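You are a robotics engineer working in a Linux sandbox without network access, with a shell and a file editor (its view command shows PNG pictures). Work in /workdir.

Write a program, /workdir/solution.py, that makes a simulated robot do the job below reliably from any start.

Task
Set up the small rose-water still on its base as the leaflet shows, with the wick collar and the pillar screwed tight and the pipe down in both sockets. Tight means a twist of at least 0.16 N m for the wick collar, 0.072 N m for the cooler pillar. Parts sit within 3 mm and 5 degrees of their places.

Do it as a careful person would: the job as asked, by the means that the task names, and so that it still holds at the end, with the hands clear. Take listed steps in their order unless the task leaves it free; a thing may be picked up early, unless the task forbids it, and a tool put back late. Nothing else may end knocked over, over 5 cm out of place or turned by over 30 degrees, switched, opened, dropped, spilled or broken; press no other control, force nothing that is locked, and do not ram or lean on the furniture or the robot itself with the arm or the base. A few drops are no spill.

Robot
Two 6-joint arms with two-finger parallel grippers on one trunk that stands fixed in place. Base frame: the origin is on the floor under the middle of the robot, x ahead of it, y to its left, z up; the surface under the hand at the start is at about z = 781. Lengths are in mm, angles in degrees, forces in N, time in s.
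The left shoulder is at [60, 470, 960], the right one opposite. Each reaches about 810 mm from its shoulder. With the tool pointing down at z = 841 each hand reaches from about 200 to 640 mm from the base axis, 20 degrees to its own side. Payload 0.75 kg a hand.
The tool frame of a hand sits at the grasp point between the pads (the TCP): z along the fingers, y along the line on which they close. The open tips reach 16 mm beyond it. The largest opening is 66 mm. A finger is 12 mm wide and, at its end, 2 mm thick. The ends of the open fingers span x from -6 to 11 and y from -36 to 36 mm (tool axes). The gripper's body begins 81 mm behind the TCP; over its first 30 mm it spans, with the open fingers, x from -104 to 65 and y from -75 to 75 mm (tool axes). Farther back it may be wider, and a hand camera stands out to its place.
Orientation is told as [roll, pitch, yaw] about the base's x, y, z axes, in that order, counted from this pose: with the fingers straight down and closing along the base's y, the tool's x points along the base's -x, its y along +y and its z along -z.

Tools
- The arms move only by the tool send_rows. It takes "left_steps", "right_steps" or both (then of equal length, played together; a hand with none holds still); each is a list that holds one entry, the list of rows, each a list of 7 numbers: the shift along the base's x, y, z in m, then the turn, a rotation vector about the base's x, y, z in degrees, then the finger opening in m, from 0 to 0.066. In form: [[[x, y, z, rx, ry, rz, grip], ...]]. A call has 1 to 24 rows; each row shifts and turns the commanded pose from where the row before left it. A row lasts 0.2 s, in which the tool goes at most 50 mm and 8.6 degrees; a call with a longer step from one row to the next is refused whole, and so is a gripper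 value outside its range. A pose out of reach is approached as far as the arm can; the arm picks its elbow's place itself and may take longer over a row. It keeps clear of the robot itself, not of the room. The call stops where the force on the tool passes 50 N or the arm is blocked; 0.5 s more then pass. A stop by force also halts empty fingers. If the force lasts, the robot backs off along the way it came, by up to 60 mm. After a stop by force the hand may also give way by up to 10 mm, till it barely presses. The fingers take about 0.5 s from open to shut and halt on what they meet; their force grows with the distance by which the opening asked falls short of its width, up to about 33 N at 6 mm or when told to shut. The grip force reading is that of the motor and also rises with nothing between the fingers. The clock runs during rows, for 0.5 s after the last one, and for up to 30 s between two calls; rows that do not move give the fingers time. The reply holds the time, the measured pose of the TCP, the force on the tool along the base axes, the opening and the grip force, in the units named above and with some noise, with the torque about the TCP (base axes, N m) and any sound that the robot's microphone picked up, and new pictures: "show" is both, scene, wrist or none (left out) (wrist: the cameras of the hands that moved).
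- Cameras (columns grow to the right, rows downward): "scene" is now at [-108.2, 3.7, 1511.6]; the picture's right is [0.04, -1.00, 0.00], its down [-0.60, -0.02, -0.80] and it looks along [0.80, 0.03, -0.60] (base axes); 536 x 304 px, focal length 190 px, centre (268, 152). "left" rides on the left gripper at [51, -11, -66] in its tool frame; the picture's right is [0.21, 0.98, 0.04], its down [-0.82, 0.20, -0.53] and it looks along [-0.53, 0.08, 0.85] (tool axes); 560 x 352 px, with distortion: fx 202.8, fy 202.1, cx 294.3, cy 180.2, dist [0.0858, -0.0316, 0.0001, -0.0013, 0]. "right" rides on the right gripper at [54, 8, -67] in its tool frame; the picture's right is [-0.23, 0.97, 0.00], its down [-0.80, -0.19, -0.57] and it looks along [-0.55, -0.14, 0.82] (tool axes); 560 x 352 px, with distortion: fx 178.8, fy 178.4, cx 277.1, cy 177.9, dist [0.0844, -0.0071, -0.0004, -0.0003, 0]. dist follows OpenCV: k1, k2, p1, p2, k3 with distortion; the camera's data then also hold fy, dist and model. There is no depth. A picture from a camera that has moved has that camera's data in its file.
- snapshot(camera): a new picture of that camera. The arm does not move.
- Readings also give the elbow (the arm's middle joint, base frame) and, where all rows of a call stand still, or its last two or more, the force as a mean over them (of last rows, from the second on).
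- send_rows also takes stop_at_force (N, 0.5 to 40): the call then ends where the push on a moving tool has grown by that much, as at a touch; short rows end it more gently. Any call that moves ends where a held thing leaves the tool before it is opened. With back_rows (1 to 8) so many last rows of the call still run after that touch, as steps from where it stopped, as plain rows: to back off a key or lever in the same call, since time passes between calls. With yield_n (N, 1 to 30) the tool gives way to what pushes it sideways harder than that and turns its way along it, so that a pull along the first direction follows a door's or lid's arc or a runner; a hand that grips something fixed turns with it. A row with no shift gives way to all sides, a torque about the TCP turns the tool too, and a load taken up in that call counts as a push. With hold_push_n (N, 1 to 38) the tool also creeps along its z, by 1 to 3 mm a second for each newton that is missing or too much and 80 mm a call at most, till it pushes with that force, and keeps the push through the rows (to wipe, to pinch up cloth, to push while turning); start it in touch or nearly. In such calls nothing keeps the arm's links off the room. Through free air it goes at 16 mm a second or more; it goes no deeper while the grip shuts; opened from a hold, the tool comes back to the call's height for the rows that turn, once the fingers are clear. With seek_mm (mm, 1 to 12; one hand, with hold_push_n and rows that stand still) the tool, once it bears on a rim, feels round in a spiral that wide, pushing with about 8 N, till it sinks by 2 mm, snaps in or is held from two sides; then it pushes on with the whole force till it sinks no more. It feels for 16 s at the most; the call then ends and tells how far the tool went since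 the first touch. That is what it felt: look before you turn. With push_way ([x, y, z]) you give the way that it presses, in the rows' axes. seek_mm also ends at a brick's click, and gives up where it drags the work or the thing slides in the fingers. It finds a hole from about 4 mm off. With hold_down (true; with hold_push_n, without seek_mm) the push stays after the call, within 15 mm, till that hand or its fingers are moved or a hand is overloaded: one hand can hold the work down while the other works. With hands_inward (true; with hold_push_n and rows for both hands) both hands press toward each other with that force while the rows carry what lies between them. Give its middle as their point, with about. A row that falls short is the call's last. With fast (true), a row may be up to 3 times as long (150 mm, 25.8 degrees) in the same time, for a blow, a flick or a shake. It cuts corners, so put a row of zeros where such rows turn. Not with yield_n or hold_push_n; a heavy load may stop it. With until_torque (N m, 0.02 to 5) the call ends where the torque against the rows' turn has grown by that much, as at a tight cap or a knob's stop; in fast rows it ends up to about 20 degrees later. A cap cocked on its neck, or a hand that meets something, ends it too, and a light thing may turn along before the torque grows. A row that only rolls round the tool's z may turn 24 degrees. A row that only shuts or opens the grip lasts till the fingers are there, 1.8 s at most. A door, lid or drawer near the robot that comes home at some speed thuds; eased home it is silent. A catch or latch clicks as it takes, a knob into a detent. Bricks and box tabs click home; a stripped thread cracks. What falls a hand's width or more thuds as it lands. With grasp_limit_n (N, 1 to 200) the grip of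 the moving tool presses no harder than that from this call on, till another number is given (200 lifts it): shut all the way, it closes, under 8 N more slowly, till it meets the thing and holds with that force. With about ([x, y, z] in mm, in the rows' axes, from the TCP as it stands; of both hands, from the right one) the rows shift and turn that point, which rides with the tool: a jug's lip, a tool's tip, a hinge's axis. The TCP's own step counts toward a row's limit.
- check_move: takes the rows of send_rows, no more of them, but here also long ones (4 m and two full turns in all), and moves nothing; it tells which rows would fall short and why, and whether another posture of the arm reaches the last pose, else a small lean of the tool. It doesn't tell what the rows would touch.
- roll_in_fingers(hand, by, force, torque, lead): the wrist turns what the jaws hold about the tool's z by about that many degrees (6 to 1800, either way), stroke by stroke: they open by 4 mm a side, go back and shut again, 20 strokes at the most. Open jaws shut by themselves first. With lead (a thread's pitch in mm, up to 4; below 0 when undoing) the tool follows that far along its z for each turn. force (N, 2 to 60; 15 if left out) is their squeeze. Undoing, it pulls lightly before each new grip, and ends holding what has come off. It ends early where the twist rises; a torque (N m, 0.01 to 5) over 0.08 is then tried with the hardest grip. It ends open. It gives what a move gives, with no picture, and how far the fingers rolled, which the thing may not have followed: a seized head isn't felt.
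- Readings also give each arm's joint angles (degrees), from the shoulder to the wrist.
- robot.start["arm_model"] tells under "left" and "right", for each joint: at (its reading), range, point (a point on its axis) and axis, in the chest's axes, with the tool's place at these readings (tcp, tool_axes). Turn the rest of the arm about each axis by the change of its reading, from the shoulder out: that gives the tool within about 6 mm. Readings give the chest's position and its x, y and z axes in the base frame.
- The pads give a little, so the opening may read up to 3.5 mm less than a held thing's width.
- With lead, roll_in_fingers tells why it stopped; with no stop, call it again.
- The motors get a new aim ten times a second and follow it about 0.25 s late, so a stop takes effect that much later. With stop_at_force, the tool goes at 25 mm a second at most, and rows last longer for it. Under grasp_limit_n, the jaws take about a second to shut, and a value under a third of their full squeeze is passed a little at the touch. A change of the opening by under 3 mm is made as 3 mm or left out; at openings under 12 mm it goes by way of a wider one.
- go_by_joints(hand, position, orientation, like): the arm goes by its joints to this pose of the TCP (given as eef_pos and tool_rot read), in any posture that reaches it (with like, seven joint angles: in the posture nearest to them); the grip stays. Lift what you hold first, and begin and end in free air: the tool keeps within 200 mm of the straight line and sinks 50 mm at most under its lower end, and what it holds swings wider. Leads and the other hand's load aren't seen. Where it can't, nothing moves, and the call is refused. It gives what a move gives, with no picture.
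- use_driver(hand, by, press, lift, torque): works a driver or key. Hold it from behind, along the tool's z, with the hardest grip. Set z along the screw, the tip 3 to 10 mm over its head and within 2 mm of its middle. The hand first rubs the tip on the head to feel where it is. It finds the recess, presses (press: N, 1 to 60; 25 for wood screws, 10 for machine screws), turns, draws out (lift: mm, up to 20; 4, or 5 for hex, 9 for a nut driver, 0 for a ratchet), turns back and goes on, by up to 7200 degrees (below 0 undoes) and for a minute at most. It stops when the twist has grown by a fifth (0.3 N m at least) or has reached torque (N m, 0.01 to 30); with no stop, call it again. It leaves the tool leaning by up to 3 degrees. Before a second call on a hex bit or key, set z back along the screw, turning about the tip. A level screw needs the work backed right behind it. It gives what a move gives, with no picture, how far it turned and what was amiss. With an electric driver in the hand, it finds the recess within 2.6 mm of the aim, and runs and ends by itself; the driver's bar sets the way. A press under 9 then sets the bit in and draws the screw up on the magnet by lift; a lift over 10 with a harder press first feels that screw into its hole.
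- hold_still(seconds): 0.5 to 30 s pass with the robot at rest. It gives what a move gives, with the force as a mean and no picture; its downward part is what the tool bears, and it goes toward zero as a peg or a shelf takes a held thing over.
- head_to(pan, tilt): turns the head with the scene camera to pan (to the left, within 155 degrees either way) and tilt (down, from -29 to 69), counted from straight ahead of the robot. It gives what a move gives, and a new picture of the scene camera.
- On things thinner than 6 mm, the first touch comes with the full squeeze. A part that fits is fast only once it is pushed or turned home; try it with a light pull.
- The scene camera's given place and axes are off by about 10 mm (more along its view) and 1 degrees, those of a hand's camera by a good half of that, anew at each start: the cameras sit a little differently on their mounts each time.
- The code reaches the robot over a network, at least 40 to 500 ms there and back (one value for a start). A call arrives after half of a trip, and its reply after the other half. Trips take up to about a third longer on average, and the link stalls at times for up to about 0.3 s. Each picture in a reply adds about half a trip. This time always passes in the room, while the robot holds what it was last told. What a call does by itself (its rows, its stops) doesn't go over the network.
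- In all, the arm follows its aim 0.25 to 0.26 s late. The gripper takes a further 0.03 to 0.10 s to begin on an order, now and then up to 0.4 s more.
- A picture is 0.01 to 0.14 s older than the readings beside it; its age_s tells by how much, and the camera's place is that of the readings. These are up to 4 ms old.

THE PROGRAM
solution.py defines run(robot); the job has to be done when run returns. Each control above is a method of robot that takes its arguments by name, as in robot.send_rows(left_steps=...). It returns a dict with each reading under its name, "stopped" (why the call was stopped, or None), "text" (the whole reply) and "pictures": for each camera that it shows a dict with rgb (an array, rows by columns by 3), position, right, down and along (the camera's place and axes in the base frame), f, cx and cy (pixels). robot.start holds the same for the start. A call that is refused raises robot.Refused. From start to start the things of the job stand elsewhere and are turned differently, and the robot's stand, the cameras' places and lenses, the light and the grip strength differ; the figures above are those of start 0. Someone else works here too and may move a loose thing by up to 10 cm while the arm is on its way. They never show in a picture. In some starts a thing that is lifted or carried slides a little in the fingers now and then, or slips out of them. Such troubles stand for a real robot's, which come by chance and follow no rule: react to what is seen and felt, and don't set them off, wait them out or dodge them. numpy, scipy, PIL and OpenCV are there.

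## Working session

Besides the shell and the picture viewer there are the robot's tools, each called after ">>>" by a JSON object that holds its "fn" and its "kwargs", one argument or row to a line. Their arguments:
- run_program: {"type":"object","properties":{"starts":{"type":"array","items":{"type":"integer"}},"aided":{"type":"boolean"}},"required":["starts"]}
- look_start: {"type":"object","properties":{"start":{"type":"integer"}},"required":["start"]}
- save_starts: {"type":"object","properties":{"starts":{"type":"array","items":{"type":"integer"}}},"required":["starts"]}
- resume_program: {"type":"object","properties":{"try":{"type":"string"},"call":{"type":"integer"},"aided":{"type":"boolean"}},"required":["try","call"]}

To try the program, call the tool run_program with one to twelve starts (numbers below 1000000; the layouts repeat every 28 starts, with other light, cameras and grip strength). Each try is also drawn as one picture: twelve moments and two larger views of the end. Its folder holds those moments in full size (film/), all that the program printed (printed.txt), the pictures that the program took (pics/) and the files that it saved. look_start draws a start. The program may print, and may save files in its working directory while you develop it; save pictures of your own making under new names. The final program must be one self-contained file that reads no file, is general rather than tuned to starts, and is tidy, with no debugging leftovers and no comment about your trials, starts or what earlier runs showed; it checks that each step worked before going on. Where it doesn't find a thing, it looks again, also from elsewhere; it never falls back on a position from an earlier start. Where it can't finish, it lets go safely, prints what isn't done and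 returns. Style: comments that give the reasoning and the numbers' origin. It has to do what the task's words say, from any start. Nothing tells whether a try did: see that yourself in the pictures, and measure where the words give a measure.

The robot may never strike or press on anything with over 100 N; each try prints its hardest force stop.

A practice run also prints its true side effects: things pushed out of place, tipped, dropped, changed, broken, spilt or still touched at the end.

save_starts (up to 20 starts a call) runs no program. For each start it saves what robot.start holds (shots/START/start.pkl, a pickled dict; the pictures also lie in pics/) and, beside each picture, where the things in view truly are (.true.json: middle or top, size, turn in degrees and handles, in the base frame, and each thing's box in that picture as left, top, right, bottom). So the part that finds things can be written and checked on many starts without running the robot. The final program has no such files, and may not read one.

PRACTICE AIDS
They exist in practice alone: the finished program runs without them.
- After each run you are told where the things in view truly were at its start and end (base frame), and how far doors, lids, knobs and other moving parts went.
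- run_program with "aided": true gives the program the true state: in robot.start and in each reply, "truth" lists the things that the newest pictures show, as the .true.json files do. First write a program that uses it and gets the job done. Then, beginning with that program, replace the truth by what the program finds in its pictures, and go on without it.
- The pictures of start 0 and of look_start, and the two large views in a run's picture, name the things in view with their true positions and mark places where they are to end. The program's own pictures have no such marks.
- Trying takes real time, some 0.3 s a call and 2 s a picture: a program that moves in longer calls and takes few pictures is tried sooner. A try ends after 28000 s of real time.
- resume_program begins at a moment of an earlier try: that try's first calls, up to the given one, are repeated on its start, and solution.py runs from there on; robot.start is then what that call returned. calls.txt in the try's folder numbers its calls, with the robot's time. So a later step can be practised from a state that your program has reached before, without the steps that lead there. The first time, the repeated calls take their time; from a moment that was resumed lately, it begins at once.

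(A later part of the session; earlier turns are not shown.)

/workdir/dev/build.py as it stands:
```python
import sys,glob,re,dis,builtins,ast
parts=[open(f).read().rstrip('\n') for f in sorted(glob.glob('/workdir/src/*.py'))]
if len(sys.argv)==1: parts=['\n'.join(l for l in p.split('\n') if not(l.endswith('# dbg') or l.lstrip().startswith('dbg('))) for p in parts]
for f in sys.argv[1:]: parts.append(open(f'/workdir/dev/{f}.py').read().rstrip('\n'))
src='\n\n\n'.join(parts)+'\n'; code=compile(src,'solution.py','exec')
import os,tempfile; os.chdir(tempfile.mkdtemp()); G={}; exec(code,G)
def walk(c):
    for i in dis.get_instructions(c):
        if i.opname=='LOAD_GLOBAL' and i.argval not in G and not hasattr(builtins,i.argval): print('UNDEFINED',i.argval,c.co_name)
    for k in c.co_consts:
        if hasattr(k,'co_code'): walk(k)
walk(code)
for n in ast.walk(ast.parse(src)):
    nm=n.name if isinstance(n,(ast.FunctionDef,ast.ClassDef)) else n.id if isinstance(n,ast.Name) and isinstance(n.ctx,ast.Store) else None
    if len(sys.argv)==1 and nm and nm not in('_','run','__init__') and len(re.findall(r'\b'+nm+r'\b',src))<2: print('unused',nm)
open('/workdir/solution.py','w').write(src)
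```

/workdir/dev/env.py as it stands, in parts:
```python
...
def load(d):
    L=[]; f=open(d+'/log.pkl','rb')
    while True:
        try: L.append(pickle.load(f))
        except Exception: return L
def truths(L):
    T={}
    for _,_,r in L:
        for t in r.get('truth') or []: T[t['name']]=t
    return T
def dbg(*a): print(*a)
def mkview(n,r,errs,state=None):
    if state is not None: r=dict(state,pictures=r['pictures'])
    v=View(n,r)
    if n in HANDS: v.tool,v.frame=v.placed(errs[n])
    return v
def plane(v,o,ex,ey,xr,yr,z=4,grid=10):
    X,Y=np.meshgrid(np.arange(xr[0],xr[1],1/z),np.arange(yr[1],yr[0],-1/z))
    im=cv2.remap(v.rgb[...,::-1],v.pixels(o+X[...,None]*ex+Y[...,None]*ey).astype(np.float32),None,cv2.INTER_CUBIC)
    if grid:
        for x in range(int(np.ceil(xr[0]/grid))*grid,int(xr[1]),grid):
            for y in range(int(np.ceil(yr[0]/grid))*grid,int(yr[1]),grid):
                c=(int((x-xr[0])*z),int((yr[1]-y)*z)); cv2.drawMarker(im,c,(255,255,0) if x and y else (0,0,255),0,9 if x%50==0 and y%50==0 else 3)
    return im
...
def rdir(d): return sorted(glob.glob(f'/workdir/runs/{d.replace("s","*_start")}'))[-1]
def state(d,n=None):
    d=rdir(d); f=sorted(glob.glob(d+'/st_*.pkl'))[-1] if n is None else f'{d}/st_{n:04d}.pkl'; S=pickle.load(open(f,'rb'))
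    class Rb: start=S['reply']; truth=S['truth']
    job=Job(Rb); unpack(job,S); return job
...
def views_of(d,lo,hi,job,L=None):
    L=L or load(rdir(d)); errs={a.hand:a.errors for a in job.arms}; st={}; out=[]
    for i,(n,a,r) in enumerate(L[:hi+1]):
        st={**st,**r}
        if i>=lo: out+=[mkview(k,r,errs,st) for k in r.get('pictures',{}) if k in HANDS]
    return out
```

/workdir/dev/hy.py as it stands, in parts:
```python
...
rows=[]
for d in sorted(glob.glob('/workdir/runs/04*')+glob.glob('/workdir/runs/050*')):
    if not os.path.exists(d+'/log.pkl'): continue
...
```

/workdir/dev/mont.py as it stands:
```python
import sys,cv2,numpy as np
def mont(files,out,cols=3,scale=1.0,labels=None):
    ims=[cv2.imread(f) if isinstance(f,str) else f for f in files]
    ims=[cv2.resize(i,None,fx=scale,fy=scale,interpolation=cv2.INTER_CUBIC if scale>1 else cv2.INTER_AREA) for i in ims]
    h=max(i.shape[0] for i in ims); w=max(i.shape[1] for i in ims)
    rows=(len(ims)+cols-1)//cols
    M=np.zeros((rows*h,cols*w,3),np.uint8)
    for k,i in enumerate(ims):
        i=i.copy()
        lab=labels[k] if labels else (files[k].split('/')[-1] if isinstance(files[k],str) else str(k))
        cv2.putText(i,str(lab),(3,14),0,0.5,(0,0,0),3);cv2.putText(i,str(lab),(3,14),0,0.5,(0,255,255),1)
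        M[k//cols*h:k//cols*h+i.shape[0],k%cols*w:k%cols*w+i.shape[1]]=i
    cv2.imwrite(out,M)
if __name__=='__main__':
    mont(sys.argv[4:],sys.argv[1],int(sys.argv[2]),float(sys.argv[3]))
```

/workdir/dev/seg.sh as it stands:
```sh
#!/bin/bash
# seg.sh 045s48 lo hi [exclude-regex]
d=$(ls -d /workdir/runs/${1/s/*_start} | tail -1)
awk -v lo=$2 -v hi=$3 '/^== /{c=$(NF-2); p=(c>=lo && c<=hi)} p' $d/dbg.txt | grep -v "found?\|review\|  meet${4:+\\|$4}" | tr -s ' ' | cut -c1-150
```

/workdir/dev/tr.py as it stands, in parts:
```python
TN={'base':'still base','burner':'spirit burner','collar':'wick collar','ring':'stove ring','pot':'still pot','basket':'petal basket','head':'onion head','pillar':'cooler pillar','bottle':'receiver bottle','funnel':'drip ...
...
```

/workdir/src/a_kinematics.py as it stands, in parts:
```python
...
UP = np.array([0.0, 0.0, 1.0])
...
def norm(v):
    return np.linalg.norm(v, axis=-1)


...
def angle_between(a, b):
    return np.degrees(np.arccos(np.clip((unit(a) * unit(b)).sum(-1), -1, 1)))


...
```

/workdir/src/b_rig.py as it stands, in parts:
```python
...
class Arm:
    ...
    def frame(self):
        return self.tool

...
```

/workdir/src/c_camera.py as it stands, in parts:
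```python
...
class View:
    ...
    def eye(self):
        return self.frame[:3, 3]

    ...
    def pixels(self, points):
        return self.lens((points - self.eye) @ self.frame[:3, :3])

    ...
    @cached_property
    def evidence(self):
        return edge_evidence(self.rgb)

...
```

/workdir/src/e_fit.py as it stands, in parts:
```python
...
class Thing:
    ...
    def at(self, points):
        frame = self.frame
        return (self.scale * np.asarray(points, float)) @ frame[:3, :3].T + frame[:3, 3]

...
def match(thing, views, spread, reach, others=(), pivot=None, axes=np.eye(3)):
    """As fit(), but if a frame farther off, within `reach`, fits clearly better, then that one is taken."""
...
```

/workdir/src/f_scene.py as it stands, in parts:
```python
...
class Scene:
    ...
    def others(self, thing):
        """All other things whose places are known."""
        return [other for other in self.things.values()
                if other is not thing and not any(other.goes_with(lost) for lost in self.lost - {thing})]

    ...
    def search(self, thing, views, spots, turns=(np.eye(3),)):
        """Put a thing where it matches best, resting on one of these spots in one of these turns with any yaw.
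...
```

View /tmp/a.png

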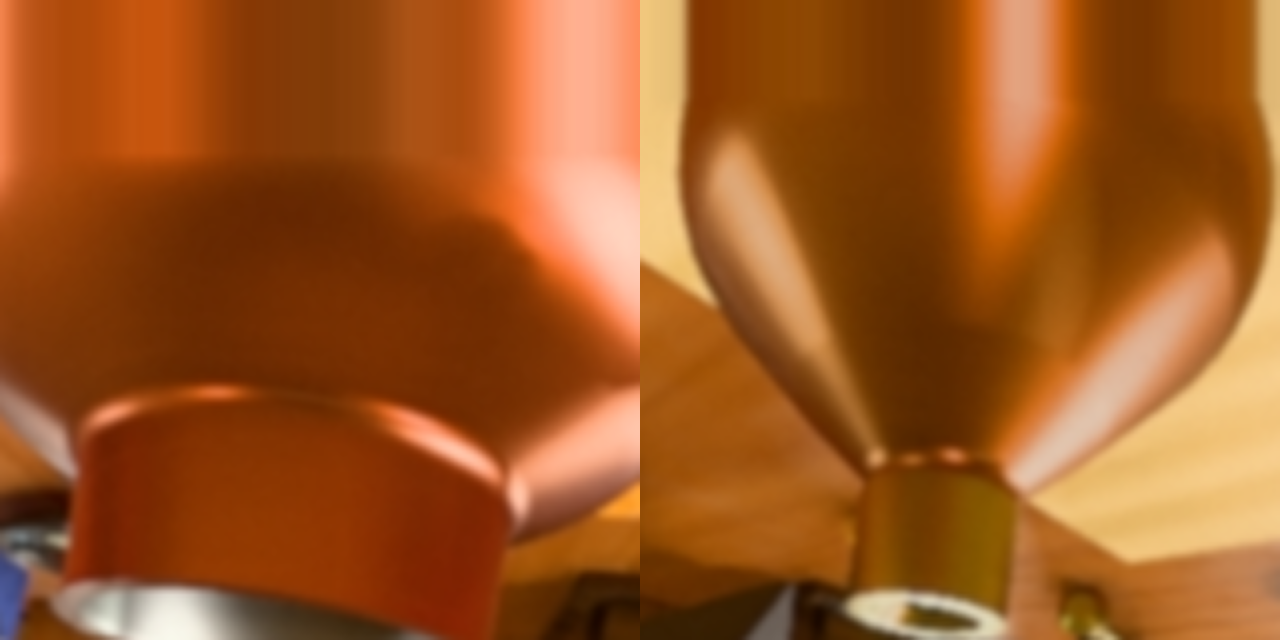

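```bash
cd /workdir/dev; cat > fc2.py <<'E'
from env import *
import env,re; env.dbg=lambda*a:0
ims={'pot':[],'head':[]}
for d in sys.argv[1:]:
    t=open(rdir(d)+'/dbg.txt').read(); L=load(rdir(d))
    for name,top,half in(('pot',84.6,32),('head',80.8,16)):
        a=int(re.search(rf'== seat {name} call (\d+)',t).group(1)); job=state(d,a); V=views_of(d,a+1,a+14,job,L); th=job.scene.things[name]
        for v in V[:2]: match(th,[v],[2,2,1.5,.2,.2,0],[8,8,5,1,1,0],job.scene.others(th))
        print(d,name,angle_between(v.eye-th.at(top*UP),UP).round(),norm(v.eye-th.at(top*UP)).round())
        ims[name].append(plane(v,th.at(top*UP),np.eye(3)[0],np.eye(3)[1],(-half,half),(-half,half),160/half,0))
cv2.imwrite('/tmp/a.png',np.vstack([np.hstack(i) for i in ims.values()]))
E
python3 fc2.py 050s121 050s123 050s132 049s115
```

```text
050s121 pot 71.0 112.0
050s121 head 66.0 113.0
050s123 pot 35.0 104.0
050s123 head 43.0 102.0
050s132 pot 40.0 97.0
050s132 head 49.0 96.0
049s115 pot 43.0 106.0
049s115 head 53.0 105.0
```

View /tmp/a.png

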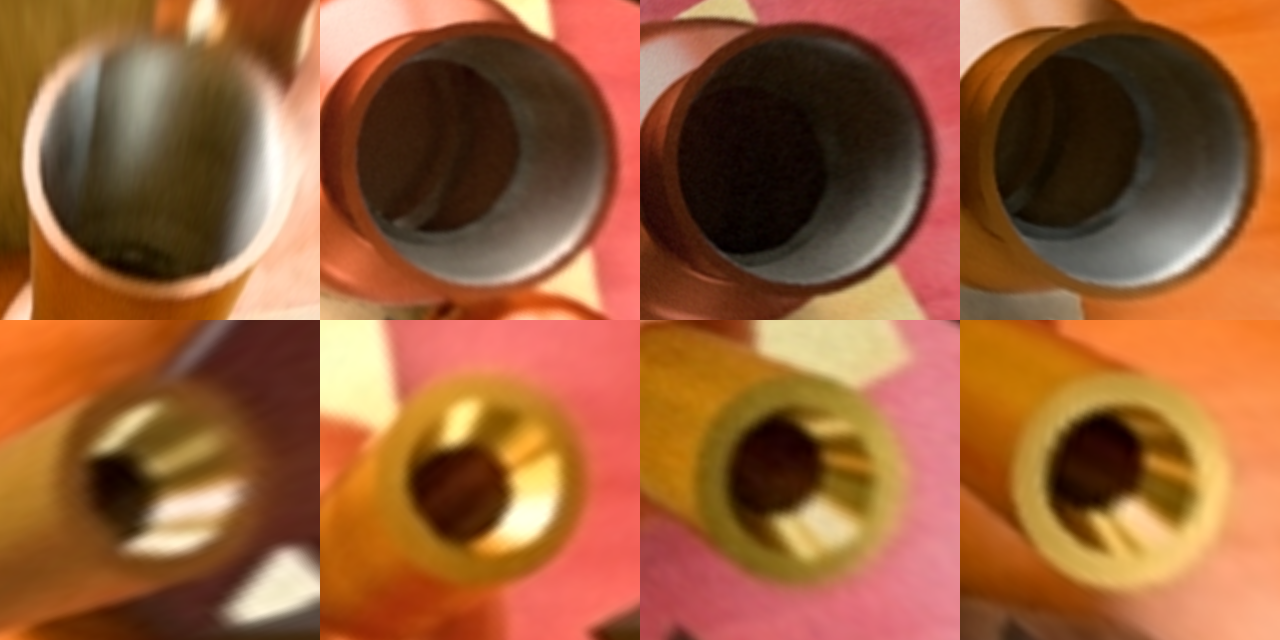

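```bash
cd /workdir/dev; cat > fc3.py <<'E'
from env import *
import env,re; env.dbg=lambda*a:0
out=[]
for dd in sorted(glob.glob('/workdir/runs/04[69]*')+glob.glob('/workdir/runs/050*'))[int(sys.argv[1])::2]:
    d=dd.split('/')[-1].replace('_start','s'); t=open(dd+'/dbg.txt').read(); L=load(dd)
    for name in('pot','head'):
      try:
        a=int(re.search(rf'== seat {name} call (\d+)',t).group(1)); job=state(d,a); V=views_of(d,a+1,a+14,job,L); th=job.scene.things[name]
        idx=[i for i in range(a+1,a+15) if L[i][2].get('pictures')]
        for v,i in zip(V[:2],idx):
            s,_=match(th,[v],[2,2,1.5,.2,.2,0],[8,8,5,1,1,0],job.scene.others(th))
            T=truths(L[i:i+1]).get(TN[name])
            if s>.55 and T and T['tilt']==0:
                v.__dict__.pop('edges',None); v.__dict__.pop('evidence',None); out.append((d,name,v,th.frame.copy(),th.scale,T['yaw']))
      except Exception as e: print(d,name,e)
pickle.dump(out,open(f'fc3_{sys.argv[1]}.pkl','wb')); print(len(out))
E
export OMP_NUM_THREADS=1; python3 fc3.py 0 & python3 fc3.py 1; wait
cat > fc4.py <<'E'
from env import *
from scipy.ndimage import gaussian_filter1d as G
D=sum((pickle.load(open(f'fc3_{k}.pkl','rb')) for k in(0,1)),[])
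phi=np.arange(0,360,.5); N=np.arange(7,75)
def polar(v,fr,s,r,z,dr):
    R=(r+dr)[None,:]*s; P=np.stack([R*np.cos(np.radians(phi))[:,None],R*np.sin(np.radians(phi))[:,None],np.full((len(phi),len(dr)),z*s)],-1)+fr[:3,3]
    return cv2.remap(v.rgb.astype(np.float32),v.pixels(P).astype(np.float32),None,cv2.INTER_CUBIC)
for name,r,z in(('pot',25.4,84.6),('pot',28.2,84.6),('pot',21.2,67),('pot',24.6,67),('pot',55.5,34),('head',7.7,80.8),('head',10.7,80.8),('head',37.5,34)):
    A=[]
    for d,n,v,fr,s,yaw in D:
        if n!=name: continue
        dr=np.arange(-1.5,1.51,.1); g=(np.gradient(polar(v,fr,s,r,z,dr),axis=1)**2).sum(-1)
        pos=(g**2@dr)/((g**2).sum(1)+1e-9); w=np.minimum(g.max(1),9)/9
        res=np.clip(pos-G(pos*w,16,mode='wrap')/(G(w,16,mode='wrap')+1e-6),-.3,.3)
        A.append((res*w)@np.exp(1j*np.outer(np.radians(phi-yaw),N))/max(w.sum(),200))
    A=np.array(A); z_=abs(A.mean(0))/A.std(0)*len(A)**.5; k=np.argsort(-z_)[:4]
    print(name,r,len(A),[(int(N[i]),float(z_[i].round(1)),float(abs(A.mean(0))[i].round(3))) for i in k])
for r,z in((6.6,79.1),(5.5,75)):
    A=[]
    for d,n,v,fr,s,yaw in D:
        if n!='head': continue
        p=np.log(polar(v,fr,s,r,z,np.array([-.4,0,.4])).mean((1,2))+20); g=abs(np.gradient(p))
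        A.append(g@np.exp(1j*np.outer(np.radians(phi-yaw),N))/g.sum())
    A=np.array(A); z_=abs(A.mean(0))/A.std(0)*len(A)**.5; k=np.argsort(-z_)[:4]
    print('bore',len(A),[(int(N[i]),float(z_[i].round(1)),float(np.degrees(np.angle(A.mean(0)[i])).round())) for i in k])
E
python3 fc4.py
```

```text
59
58
pot 25.4 57 [(40, 1.8, 0.002), (28, 1.7, 0.003), (64, 1.6, 0.002), (60, 1.6, 0.001)]
pot 28.2 57 [(62, 2.7, 0.003), (35, 2.5, 0.004), (17, 2.1, 0.006), (59, 2.0, 0.002)]
pot 21.2 57 [(40, 3.0, 0.005), (12, 2.2, 0.009), (52, 2.1, 0.003), (43, 2.1, 0.003)]
pot 24.6 57 [(40, 2.2, 0.004), (58, 2.0, 0.003), (33, 2.0, 0.005), (48, 1.8, 0.003)]
pot 55.5 57 [(48, 3.6, 0.008), (60, 2.6, 0.004), (38, 1.9, 0.004), (53, 1.9, 0.004)]
head 7.7 60 [(55, 3.0, 0.002), (52, 1.6, 0.001), (9, 1.5, 0.005), (54, 1.5, 0.001)]
head 10.7 60 [(24, 2.7, 0.005), (36, 2.5, 0.003), (47, 1.8, 0.001), (42, 1.8, 0.002)]
head 37.5 60 [(28, 2.1, 0.004), (7, 2.0, 0.008), (39, 1.9, 0.003), (36, 1.8, 0.002)]
bore 60 [(8, 2.2, 56.0), (21, 1.9, 132.0), (16, 1.9, -81.0), (34, 1.7, 32.0)]
bore 60 [(23, 2.3, -117.0), (17, 2.2, -34.0), (63, 2.0, 101.0), (7, 1.6, 51.0)]
```

```bash
cd /workdir; dev/seg.sh 050s124 732 905 | cut -c1-170 | head -60; sed -n 60,315p src/f_scene.py | sed -n '/def seated/,$p'
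```

```text
== recover pillar call 732 t 1225.6
 find head [0. 0. 0. 0. 0. 0.05]
== seat pot call 782 t 1313.4
pot 25.3 [('left', 58, 60)]
 check pot 0.65 609 [-0.4 -0.3 0.5 -0.2 0.9 -0.1]
 gone? basket 0.34 209
 check pot 0.62 621 [-0.6 0.6 0.4 0.5 -0. -0.1]
 approach [ 0.3 0.3 -0. -0. 0.2 0. ] [-10.0, 7.9, 2.2]
 grip 58.6 58.0 33.0
 inhand pot 0.68 320 [-1.6 0.3 1.3 0.1 -0.6 0.3]
 vantage [-0. 88. 48.] 0.0 0.0
 route 0.0 [-3.5 4. ]
FAIL pot the left arm has no free way 794
== recover pot call 794 t 1361.3
 inhand pot 0.73 326 [ 0. -0.4 -0.1 0.4 0.4 -0.1]
 route 0.07 [-2.1 4. ]
 find basket [0. 0. 0. 0. 0.07]
 over basket 151 -7
 find head [-0. 0. 0. 0. 0.]
== seat pot call 823 t 1418.7
pot 11.4 [('left', 59, 60)]
 vantage [-5. 10. 20.] 0.0 0.0
 inhand pot 0.65 326 [ 0.3 -0.1 -0.5 0. -0. 0. ]
 check base 0.0 0 [0. 0. 0. 0. 0. 0.]
 bearer ring [ 0. 0. 0. -0. -0. 0.]
 inhand pot 0.66 321 [-0.3 -0.2 0.7 0. -0.5 -0. ]
 check base 0.0 0 [0. 0. 0. 0. 0. 0.]
 bearer ring [ 0. 0. 0. -0. -0. 0.]
 check base 0.61 1651 [ 0.4 -0.4 -0.4 -0. 0.1 -0.2]
 check base 0.64 1759 [ 0. -0.4 0.3 -0. 0. 0.3]
 check base 0.79 1606 [-0.4 -0.8 0.4 0.1 -0.1 -0.4]
 sight pot 0.62 2858 [ 0.3 -1.2 0.1 0.9 -0. 0. ]
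 TRUE 839 pot [-0.8 1.9 21.5] yaw -89 tilt 2 base 581,-41,-81
 near pot [0. 0.] [ 0. 0. 0. -0. -0. -0.]
 near ring [0. 0.] [-0. -0. 0. 0. 0. 0.]
 spot [185, 205, 210] off [-0.3 0.1 23.2 -0.1 0.8 -5. ]
 above 8 [0.4 8.6] 0.3 [1.6, -2.2, 0.9]
 above 5 [0.6 4.2] 0.4 [3.3, -2.3, 0.4]
 above 3.5 [1.5 1.8] 0.6 [2.8, -1.5, 1.2]
 above 2.5 [0.9 1.3] 0.5 [-4.4, 3.1, -0.4]
 above 2 [1. 1.7] 0.2 [-7.7, 4.8, 0.4]
 above 2 [0.9 2.3] 0.0 [-3.2, 2.8, 0.5]
 above 1.5 [0.9 1.8] 0.1 [2.6, -1.4, 0.5]
 above 1.5 [ 1.1 -0.1] 0.5 [-3.9, 0.4, 0.3]
 TRUE 847 pot [-0.8 1.9 5.5] yaw -89 tilt 1 base 581,-41,-81
 down [0.9 7. ] [0.0, 1.0, 1.2]
 down [1.1 4. ] [-6.8, 5.4, -1.1]
 down [1.6 3.3] [1.6, -1.2, 0.7]
 down [1.1 2.4] [1.0, -1.5, 0.7]
 down [1.3 2.1] [4.0, -2.0, 2.4]
 check base 0.61 131 [ 0.4 0.2 0.1 -0. 0. 0.4]
 check base 0.6 1270 [ 0.4 -0.3 -1.2 0. -0.1 -0.3]
 verify pot 0.65 1594 [1.5 1.4 0.6]
 TRUE 859 pot [ 0.1 1.7 -0.5] yaw -90 tilt 0 base 581,-41,-81
== seat basket call 859 t 1529.7
FAIL basket no hand can bring the basket to its place 859
== recover basket call 859 t 1529.7
 find head [0. 0. 0. 0. 0. 0.]
    def seated(self, name):
        return self.things[name].carrier is self.things[SEATS[name].parent]

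    def misfit(self, name):
        """How far a part is beside its seat, above it, and turned from it."""
        thing, lead = self.things[name], self.scale * SEATS[name].lead
        frame = pose(-lead) @ inverse(self.seat(name)) @ thing.frame @ pose(lead)
        angle = angle_between(frame[:3, 2], UP) if thing.shape.round else norm(turn_vector(frame[:3, :3]))
        return norm(frame[:2, 3]), frame[2, 3], angle

    def covered(self, thing):
        """A part inside or under others shows too little to be judged, and it cannot have left."""
        return thing.name in COVERS and self.seated(thing.name) and self.seated(COVERS[thing.name])

    def gone(self, thing, views):
        """Whether these pictures show the thing's place well, and nothing like it there."""
        before = thing.local
        share, length = fit(thing, views, [1.5, 1.5, 1.5, 0, 0, 0, 0], self.others(thing))
        thing.local = before
        if length > 150 and share < 0.35: dbg("   gone?", thing.name, round(share, 2), round(length))  # dbg
        return length > 150 and share < 0.55 * SURE

    def overlaps(self, thing):
        """Whether the thing shares its room with another part, as it does when taken for one that looks alike."""
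        skins = [other.at(other.shape.skin) for other in self.others(thing)
                 if other.name != "base" and not other.goes_with(thing) and norm(other.middle - thing.middle) < 150]
        return bool(skins) and np.mean(cKDTree(np.vstack(skins)).query(thing.at(thing.shape.skin[::7]))[0] < 4) > 0.12

    def sunk(self, thing):
        """Whether the thing would have to reach down into the table or a slab. Only upright parts fit into holes."""
        points = thing.at(thing.shape.skin)
        depth = 5 + HOLE_DEPTHS.get(thing.name, 8) * (thing.frame[2, 2] > 0.9)
        return thing.name != "base" and np.mean((self.ground(points[:, :2], -8) - points)[:, 2] > depth) > 0.05

    def search(self, thing, views, spots, turns=(np.eye(3),)):
        """Put a thing where it matches best, resting on one of these spots in one of these turns with any yaw.
        Returns the credit of that match."""
        middle, frames = thing.scale * thing.shape.middle, []
        for rot in turns:
            edge = (thing.scale * thing.shape.edge - middle) @ rot.T
            places = spots - edge[:, 2].min() * UP
            any_yaw = thing.shape.round and abs(rot[2, 2]) > 0.99
            for yaw in [0] if any_yaw else np.arange(0, 360, np.degrees(1.5 * GRID_STEP / norm(edge[:, :2]).max())):
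                frames.append(likeliest(thing, pose(places, about(2, yaw) @ rot) @ pose(-middle), views,
                                        3 + 40 // len(views) + 20000 // (len(spots) + 1000),
                                        50 + len(spots) // (15 if any_yaw else 100)))
        return self.settle(thing, views, np.vstack(frames)) if len(spots) else 0

    def settle(self, thing, views, frames):
        """Put a thing into the best frame that can be had near these, and return its credit."""
        lean = 0 if frames[:, 2, 2].min() > 0.99 else 1       # what does not stand may be propped on an edge
        reach = np.maximum([6, 6, 4, 0, 0, 400 / thing.shape.radius], lean * np.array([9, 9, 12, 22, 22, 22]))
        trials = []
        for _ in range(3):       # an empty well or another part may outshine the thing; then the search goes on elsewhere
            for frame in breed(thing, frames, views, reach):
                spins = about(2, np.arange(0, 1 if thing.shape.round else 360, 3))
                thing.frame = likeliest(thing, frame @ pose(rot=spins), views, 64, 1)[0]
                trials.append((self.credit(thing, views), thing.frame))
                frames = frames[norm((frames - frame)[:, :2] @ [*thing.shape.middle, 1]) > 35]
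            credit, thing.frame = max(trials, key=lambda trial: trial[0])
            if credit > 0.12 or not len(frames):
                break
        return credit

    def credit(self, thing, views):
        """Fit a thing and rate the match: 0.12 or more for most true ones, and 0 if it is unsure or impossible."""
        lean = 0 if thing.frame[2, 2] > 0.99 else 4
        share = fit(thing, views, [2, 2, 2, lean, lean, 3, 0], self.others(thing))[0]
        credit = share * likeness(thing, thing.frame[None], views)[0]
        if credit > 0.06: dbg("   found?", thing.name, thing.middle.round(), angle_between(thing.frame[:3, 2], UP).round(), round(credit, 3), round(share, 2), self.overlaps(thing), self.sunk(thing))  # dbg
        return credit * (share > SURE and credit > 0.08 and not self.overlaps(thing) and not self.sunk(thing))

    def find(self, thing, views):
        """Look for a thing, however it may stand or lie: round its last place, caught on its seat, and all over the table."""
        self.lost.add(thing)
        was, middle, trials = thing.frame, thing.middle, []

        def note(credit):
            # A plain underside matches more easily than a top with faint details. Most things stay upright, and near.
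            credit *= (1.35 if thing.frame[2, 2] > 0.99 else 1) / (1 + min(norm((thing.middle - middle)[:2]) / 600, 0.6))
            trials.append((credit, thing.frame))

        if thing.name == "base":
            note(self.search(thing, views, spots_near(middle, 260, self.table)))
        else:
            note(self.credit(thing, views))
            depth = SEATS[thing.name].depth / 2 + 4
            caught = np.array([moved(self.seat(thing.name), (depth - 3) * UP)] * 8000)
            if norm(thing.middle[:2] - caught[0, :2, 3]) < 60:
                note(0.7 * self.settle(thing, views, scattered(thing, caught, [15, 15, depth, 30, 30, 30])))
            for grid in (spots_near(middle, 170, 0)[:, :2], TABLE_GRID):
                spots = np.unique(np.vstack([self.ground(grid, margin) for margin in (-15, 15)]), axis=0)
                note(self.search(thing, views, spots))
                note(self.search(thing, views, spots, lying_turns(thing.shape)))
                if thing.name in HOLE_DEPTHS:
                    note(self.search(thing, views, spots[spots[:, 2] > self.table] - HOLE_DEPTHS[thing.name] * UP))
                if max(credit for credit, _ in trials) > 0.2:
                    break
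        credit, thing.frame = max([(0.07, was), *trials], key=lambda trial: trial[0])
        dbg("   find", thing.name, np.round([trial[0] for trial in trials], 2))
        if credit > 0.07:
            self.lost.remove(thing)
            self.turn_over(thing, views)

    def turn_over(self, thing, views):
        """A part that lies on its side may also match end for end. Tells whether that way has proved clearly better."""
        if not thing.shape.round or abs(thing.frame[2, 2]) > 0.8:
            return False
        spread, others = np.array([2, 2, 2, 4, 4, 4]), self.others(thing)
        kept, frame = merit(*match(thing, views, spread, 2.5 * spread, others)), thing.frame
        ends = np.outer(np.arange(0, 4 * thing.shape.middle[2]), UP)
        thing.frame = likeliest(thing, frame @ pose(ends, about(0, 180)), views, 64, 1)[0]
        turned = merit(*match(thing, views, spread, 2.5 * spread, others))
        dbg("   over", thing.name, round(kept), round(turned))
        if turned > kept + 10 + 0.05 * abs(kept) and not self.sunk(thing):
            return True
        thing.frame = frame
        return False

    def turn_pipe(self, clue, views):
        """Take the pipe to be the other way round if this detail of it then shows clearly better."""
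        pipe = self.things["pipe"]
        frames = pipe.frame @ pose(rot=about(2, [0, 180]))
        kept, turned = (merit(*fit(Thing(clue, frame, self.scale), views, [1, 1, 0.5, 0, 0, 0, 0], self.others(pipe)))
                        for frame in frames)
        dbg("   ends", round(kept), round(turned))
        pipe.frame = frames[int(turned > kept + 10)]

    def explore(self, views, landmarks):
        """Find the table's height, the size of the kit, the boards and the parts on them."""
        self.things = {name: Thing(name, np.eye(4)) for name in ("base", *SEATS)}
        self.lost, self.boards = set(self.things.values()), []
        # Most landmarks lie on the table or on the boards. The table is near 781, give or take 1 cm for the
        # robot's stand and as much for the calibration.
        levels = np.arange(758.0, 805)
        heights = landmarks[norm(landmarks[:, :2] - [450, 0]) < 550, 2] - levels[:, None]
        self.table = levels[sum(np.exp(-((heights - top) / 3) ** 2) for top in (0, BASE_TOP, BOARD_TOP)).sum(1).argmax()]
        base = self.things["base"]
        for base.scale in (1.0, 0.97, 1.03):
            if self.search(base, views, spots_near([530, 0], 260, self.table)):
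                break
        else:
            raise Failure("the base is nowhere to be seen")
        for _ in range(2):
            fit(base, views, [2, 2, 3, 0, 0, 2, 3])
        self.table, self.scale = base.frame[2, 3], base.scale
        self.lost.remove(base)
        for thing in self.lost:
            thing.scale = self.scale
        for group in (("pot", "ring", "head", "burner", "basket"), ("pillar", "bottle", "drum", "pipe", "collar")):
            places = []
            for thing in map(self.things.get, group):
                height = self.table + BOARD_TOP - HOLE_DEPTHS.get(thing.name, 0)
                area = (np.mean(places, 0), 260) if places else (base.middle, 700)
                if self.search(thing, views, spots_near(*area, height)):
                    self.lost.remove(thing)
                    places.append(thing.frame[:3, 3])
            if len(places) < 3:
                raise Failure(f"the board of the {group[0]} is nowhere to be seen")
            self.boards.append(find_board(views, np.array(places), self.table + self.scale * BOARD_TOP))
        self.turn_pipe("pipe ends", views)
        for thing in [thing for thing in self.things.values() if thing in self.lost]:
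            self.find(thing, views)
        self.front = min(thing.middle[0] for thing in self.others(None))
        skins = cKDTree(np.vstack([thing.at(thing.shape.skin) for thing in self.others(None)]))
        landmarks = landmarks[(landmarks[:, 2] > self.table + 35) & (skins.query(landmarks)[0] > 30)]
        # A lone landmark in the air is a false match.
        post = self.things["pipe"].at([-PIPE_HALF_SPAN, 0, 22])
        self.clutter = np.vstack([landmarks[(norm(landmarks - landmarks[:, None]) < 45).sum(1) >= 3], post])

    def review(self, views, arms, sought):
        """Check all things that no hand has against new pictures, and search for those that are gone."""
        things = [thing for thing in self.things.values() if thing.carrier not in arms]
        for thing in (thing for thing in things if thing.root not in self.lost):
            before, lean, yaw = thing.frame, 0 if thing.name == "base" else 2, 0 if thing.shape.round else 3
            spread = np.array([2, 2, 2, lean, lean, yaw])
            share, length = match(thing, views, spread, 5 * spread, self.others(thing), axes=before[:3, :3])
            dbg("   review", thing.name, round(share, 2), round(length), difference(thing.frame, before).round(1))
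            # A thing that is hardly in sight is taken to have stayed, except the one that was not got hold of.
            benefit = -25 if thing is sought and not thing.carrier else 40
            if length * (share - max(PRESENT[thing.name], SURE)) + benefit < 0 and not self.covered(thing):
                self.lost.add(thing)
            # The close look at a part in its seat counts for more than these far ones, unless it has clearly moved.
            seen = merit(share, length) > 15 and not self.covered(thing)
            if seen and (not thing.carrier or norm(difference(thing.frame, before)) > 8):
                thing.ride_on(None)
            else:
                thing.frame = before
        for thing in (thing for thing in things if thing in self.lost):
            thing.ride_on(None)
            self.find(thing, views)
        if self.things["base"] in self.lost:
            raise Failure("the base is nowhere to be seen")
```

```bash
cd /workdir && cmp solution.py old/solution_051.py && echo same; python3 - <<'E'
import cv2,glob,numpy as np
T=[]
for s in(209,212,213,217,218,219,220,221,222):
    f=sorted(glob.glob(f'runs/051_start{s}/pics/*.png'),key=lambda p:int(p.split('/')[-1].split('_')[0]))[-1]
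    im=cv2.imread(f); im=cv2.resize(im,(504,317)); cv2.putText(im,str(s),(5,25),0,.8,(0,255,255),2); T.append(im)
cv2.imwrite('/tmp/a.png',np.vstack([np.hstack(T[i:i+3]) for i in(0,3,6)]))
E
```

```text
same
```

View /tmp/a.png

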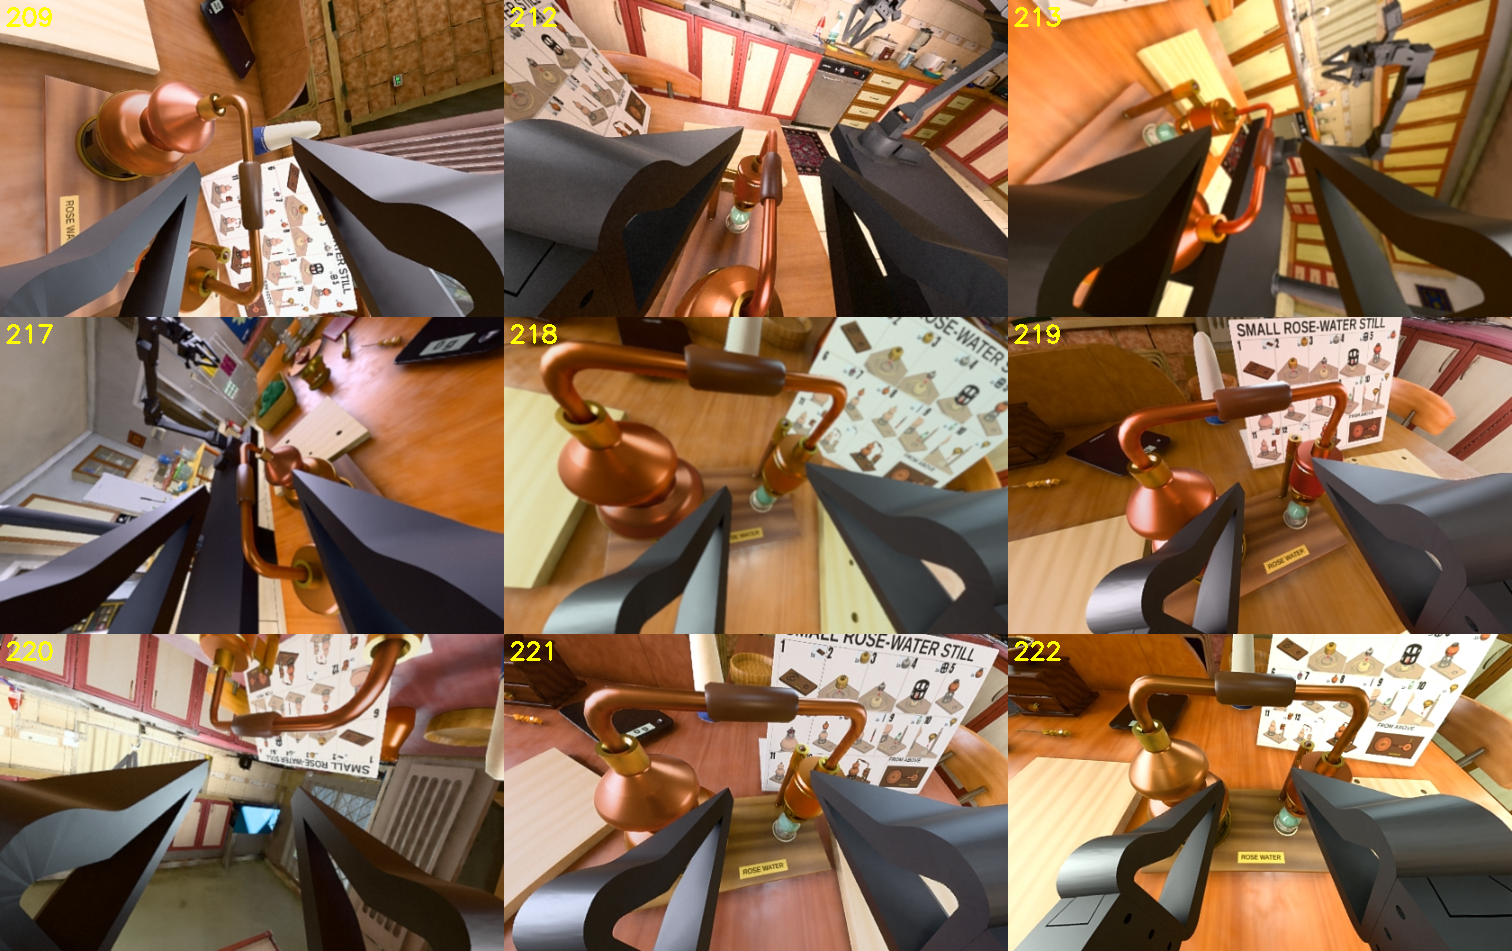

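```bash
cd /workdir && cat > dev/lf.py <<'E'
import cv2,glob,numpy as np
def pics(d): return sorted(glob.glob(d+'/pics/*.png'),key=lambda p:int(p.split('/')[-1].split('_')[0]))
ref=cv2.imread('runs/051_start215/film.png')[660:770,322:455]; 
H0=cv2.getPerspectiveTransform(np.float32([[7,8],[125,7],[116,96],[9,91]]),np.float32([[0,0],[400,0],[400,300],[0,300]]))
sc=cv2.imread('runs/051_start215/film/11_2060s.png'); ref=cv2.warpPerspective(ref,H0,(400,300),flags=cv2.INTER_CUBIC)
S=cv2.SIFT_create(); bf=cv2.BFMatcher()
def best(d,ref,step):
    k0,d0=S.detectAndCompute(ref,None); top=(0,None)
    for f in pics(d)[:330:step]:
        im=cv2.imread(f); k,dd=S.detectAndCompute(im,None)
        if dd is None or len(k)<9: continue
        m=[a for a,b in bf.knnMatch(d0,dd,2) if a.distance<.75*b.distance]
        if len(m)<12: continue
        H,ok=cv2.findHomography(np.float32([k[a.trainIdx].pt for a in m]),np.float32([k0[a.queryIdx].pt for a in m]),cv2.RANSAC,5)
        if H is not None and ok.sum()>top[0] and abs(np.linalg.det(H))>1e-3: top=(ok.sum(),cv2.warpPerspective(im,H,(400,300),flags=cv2.INTER_CUBIC))
    return top
ref=best('runs/051_start215',ref,3)[1]; T=[]
for d in sorted(glob.glob('runs/051_*')+glob.glob('runs/050_*')):
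    n,im=best(d,ref,4)
    if im is not None: im=cv2.resize(im,(320,240)); cv2.putText(im,d[-3:],(5,20),0,.6,(0,0,255),2); T.append(im)
T+= [T[0]*0]*(20-len(T)); cv2.imwrite('/tmp/a.png',np.vstack([np.hstack(T[i:i+5]) for i in range(0,20,5)]))
E
timeout 560 python3 dev/lf.py
```

```text
(no output)
```

View /tmp/a.png

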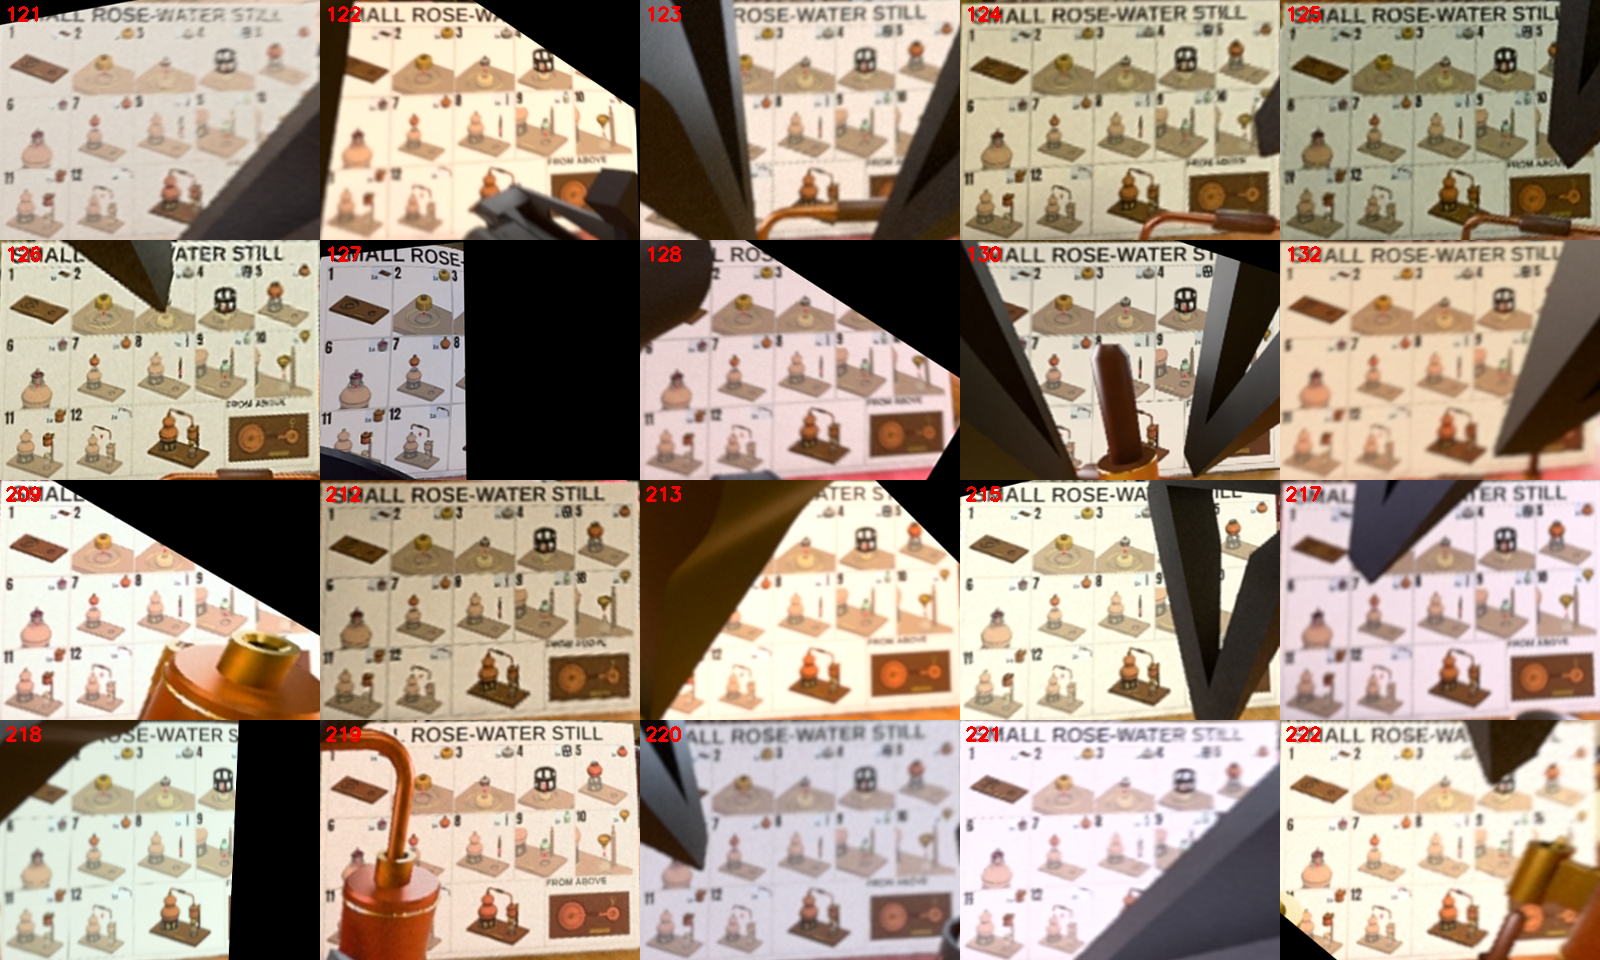

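```bash
cd /workdir; rm -f runs/04[0-3]_*/log.pkl; python3 dev/build.py rec
```

```text
(no output)
```

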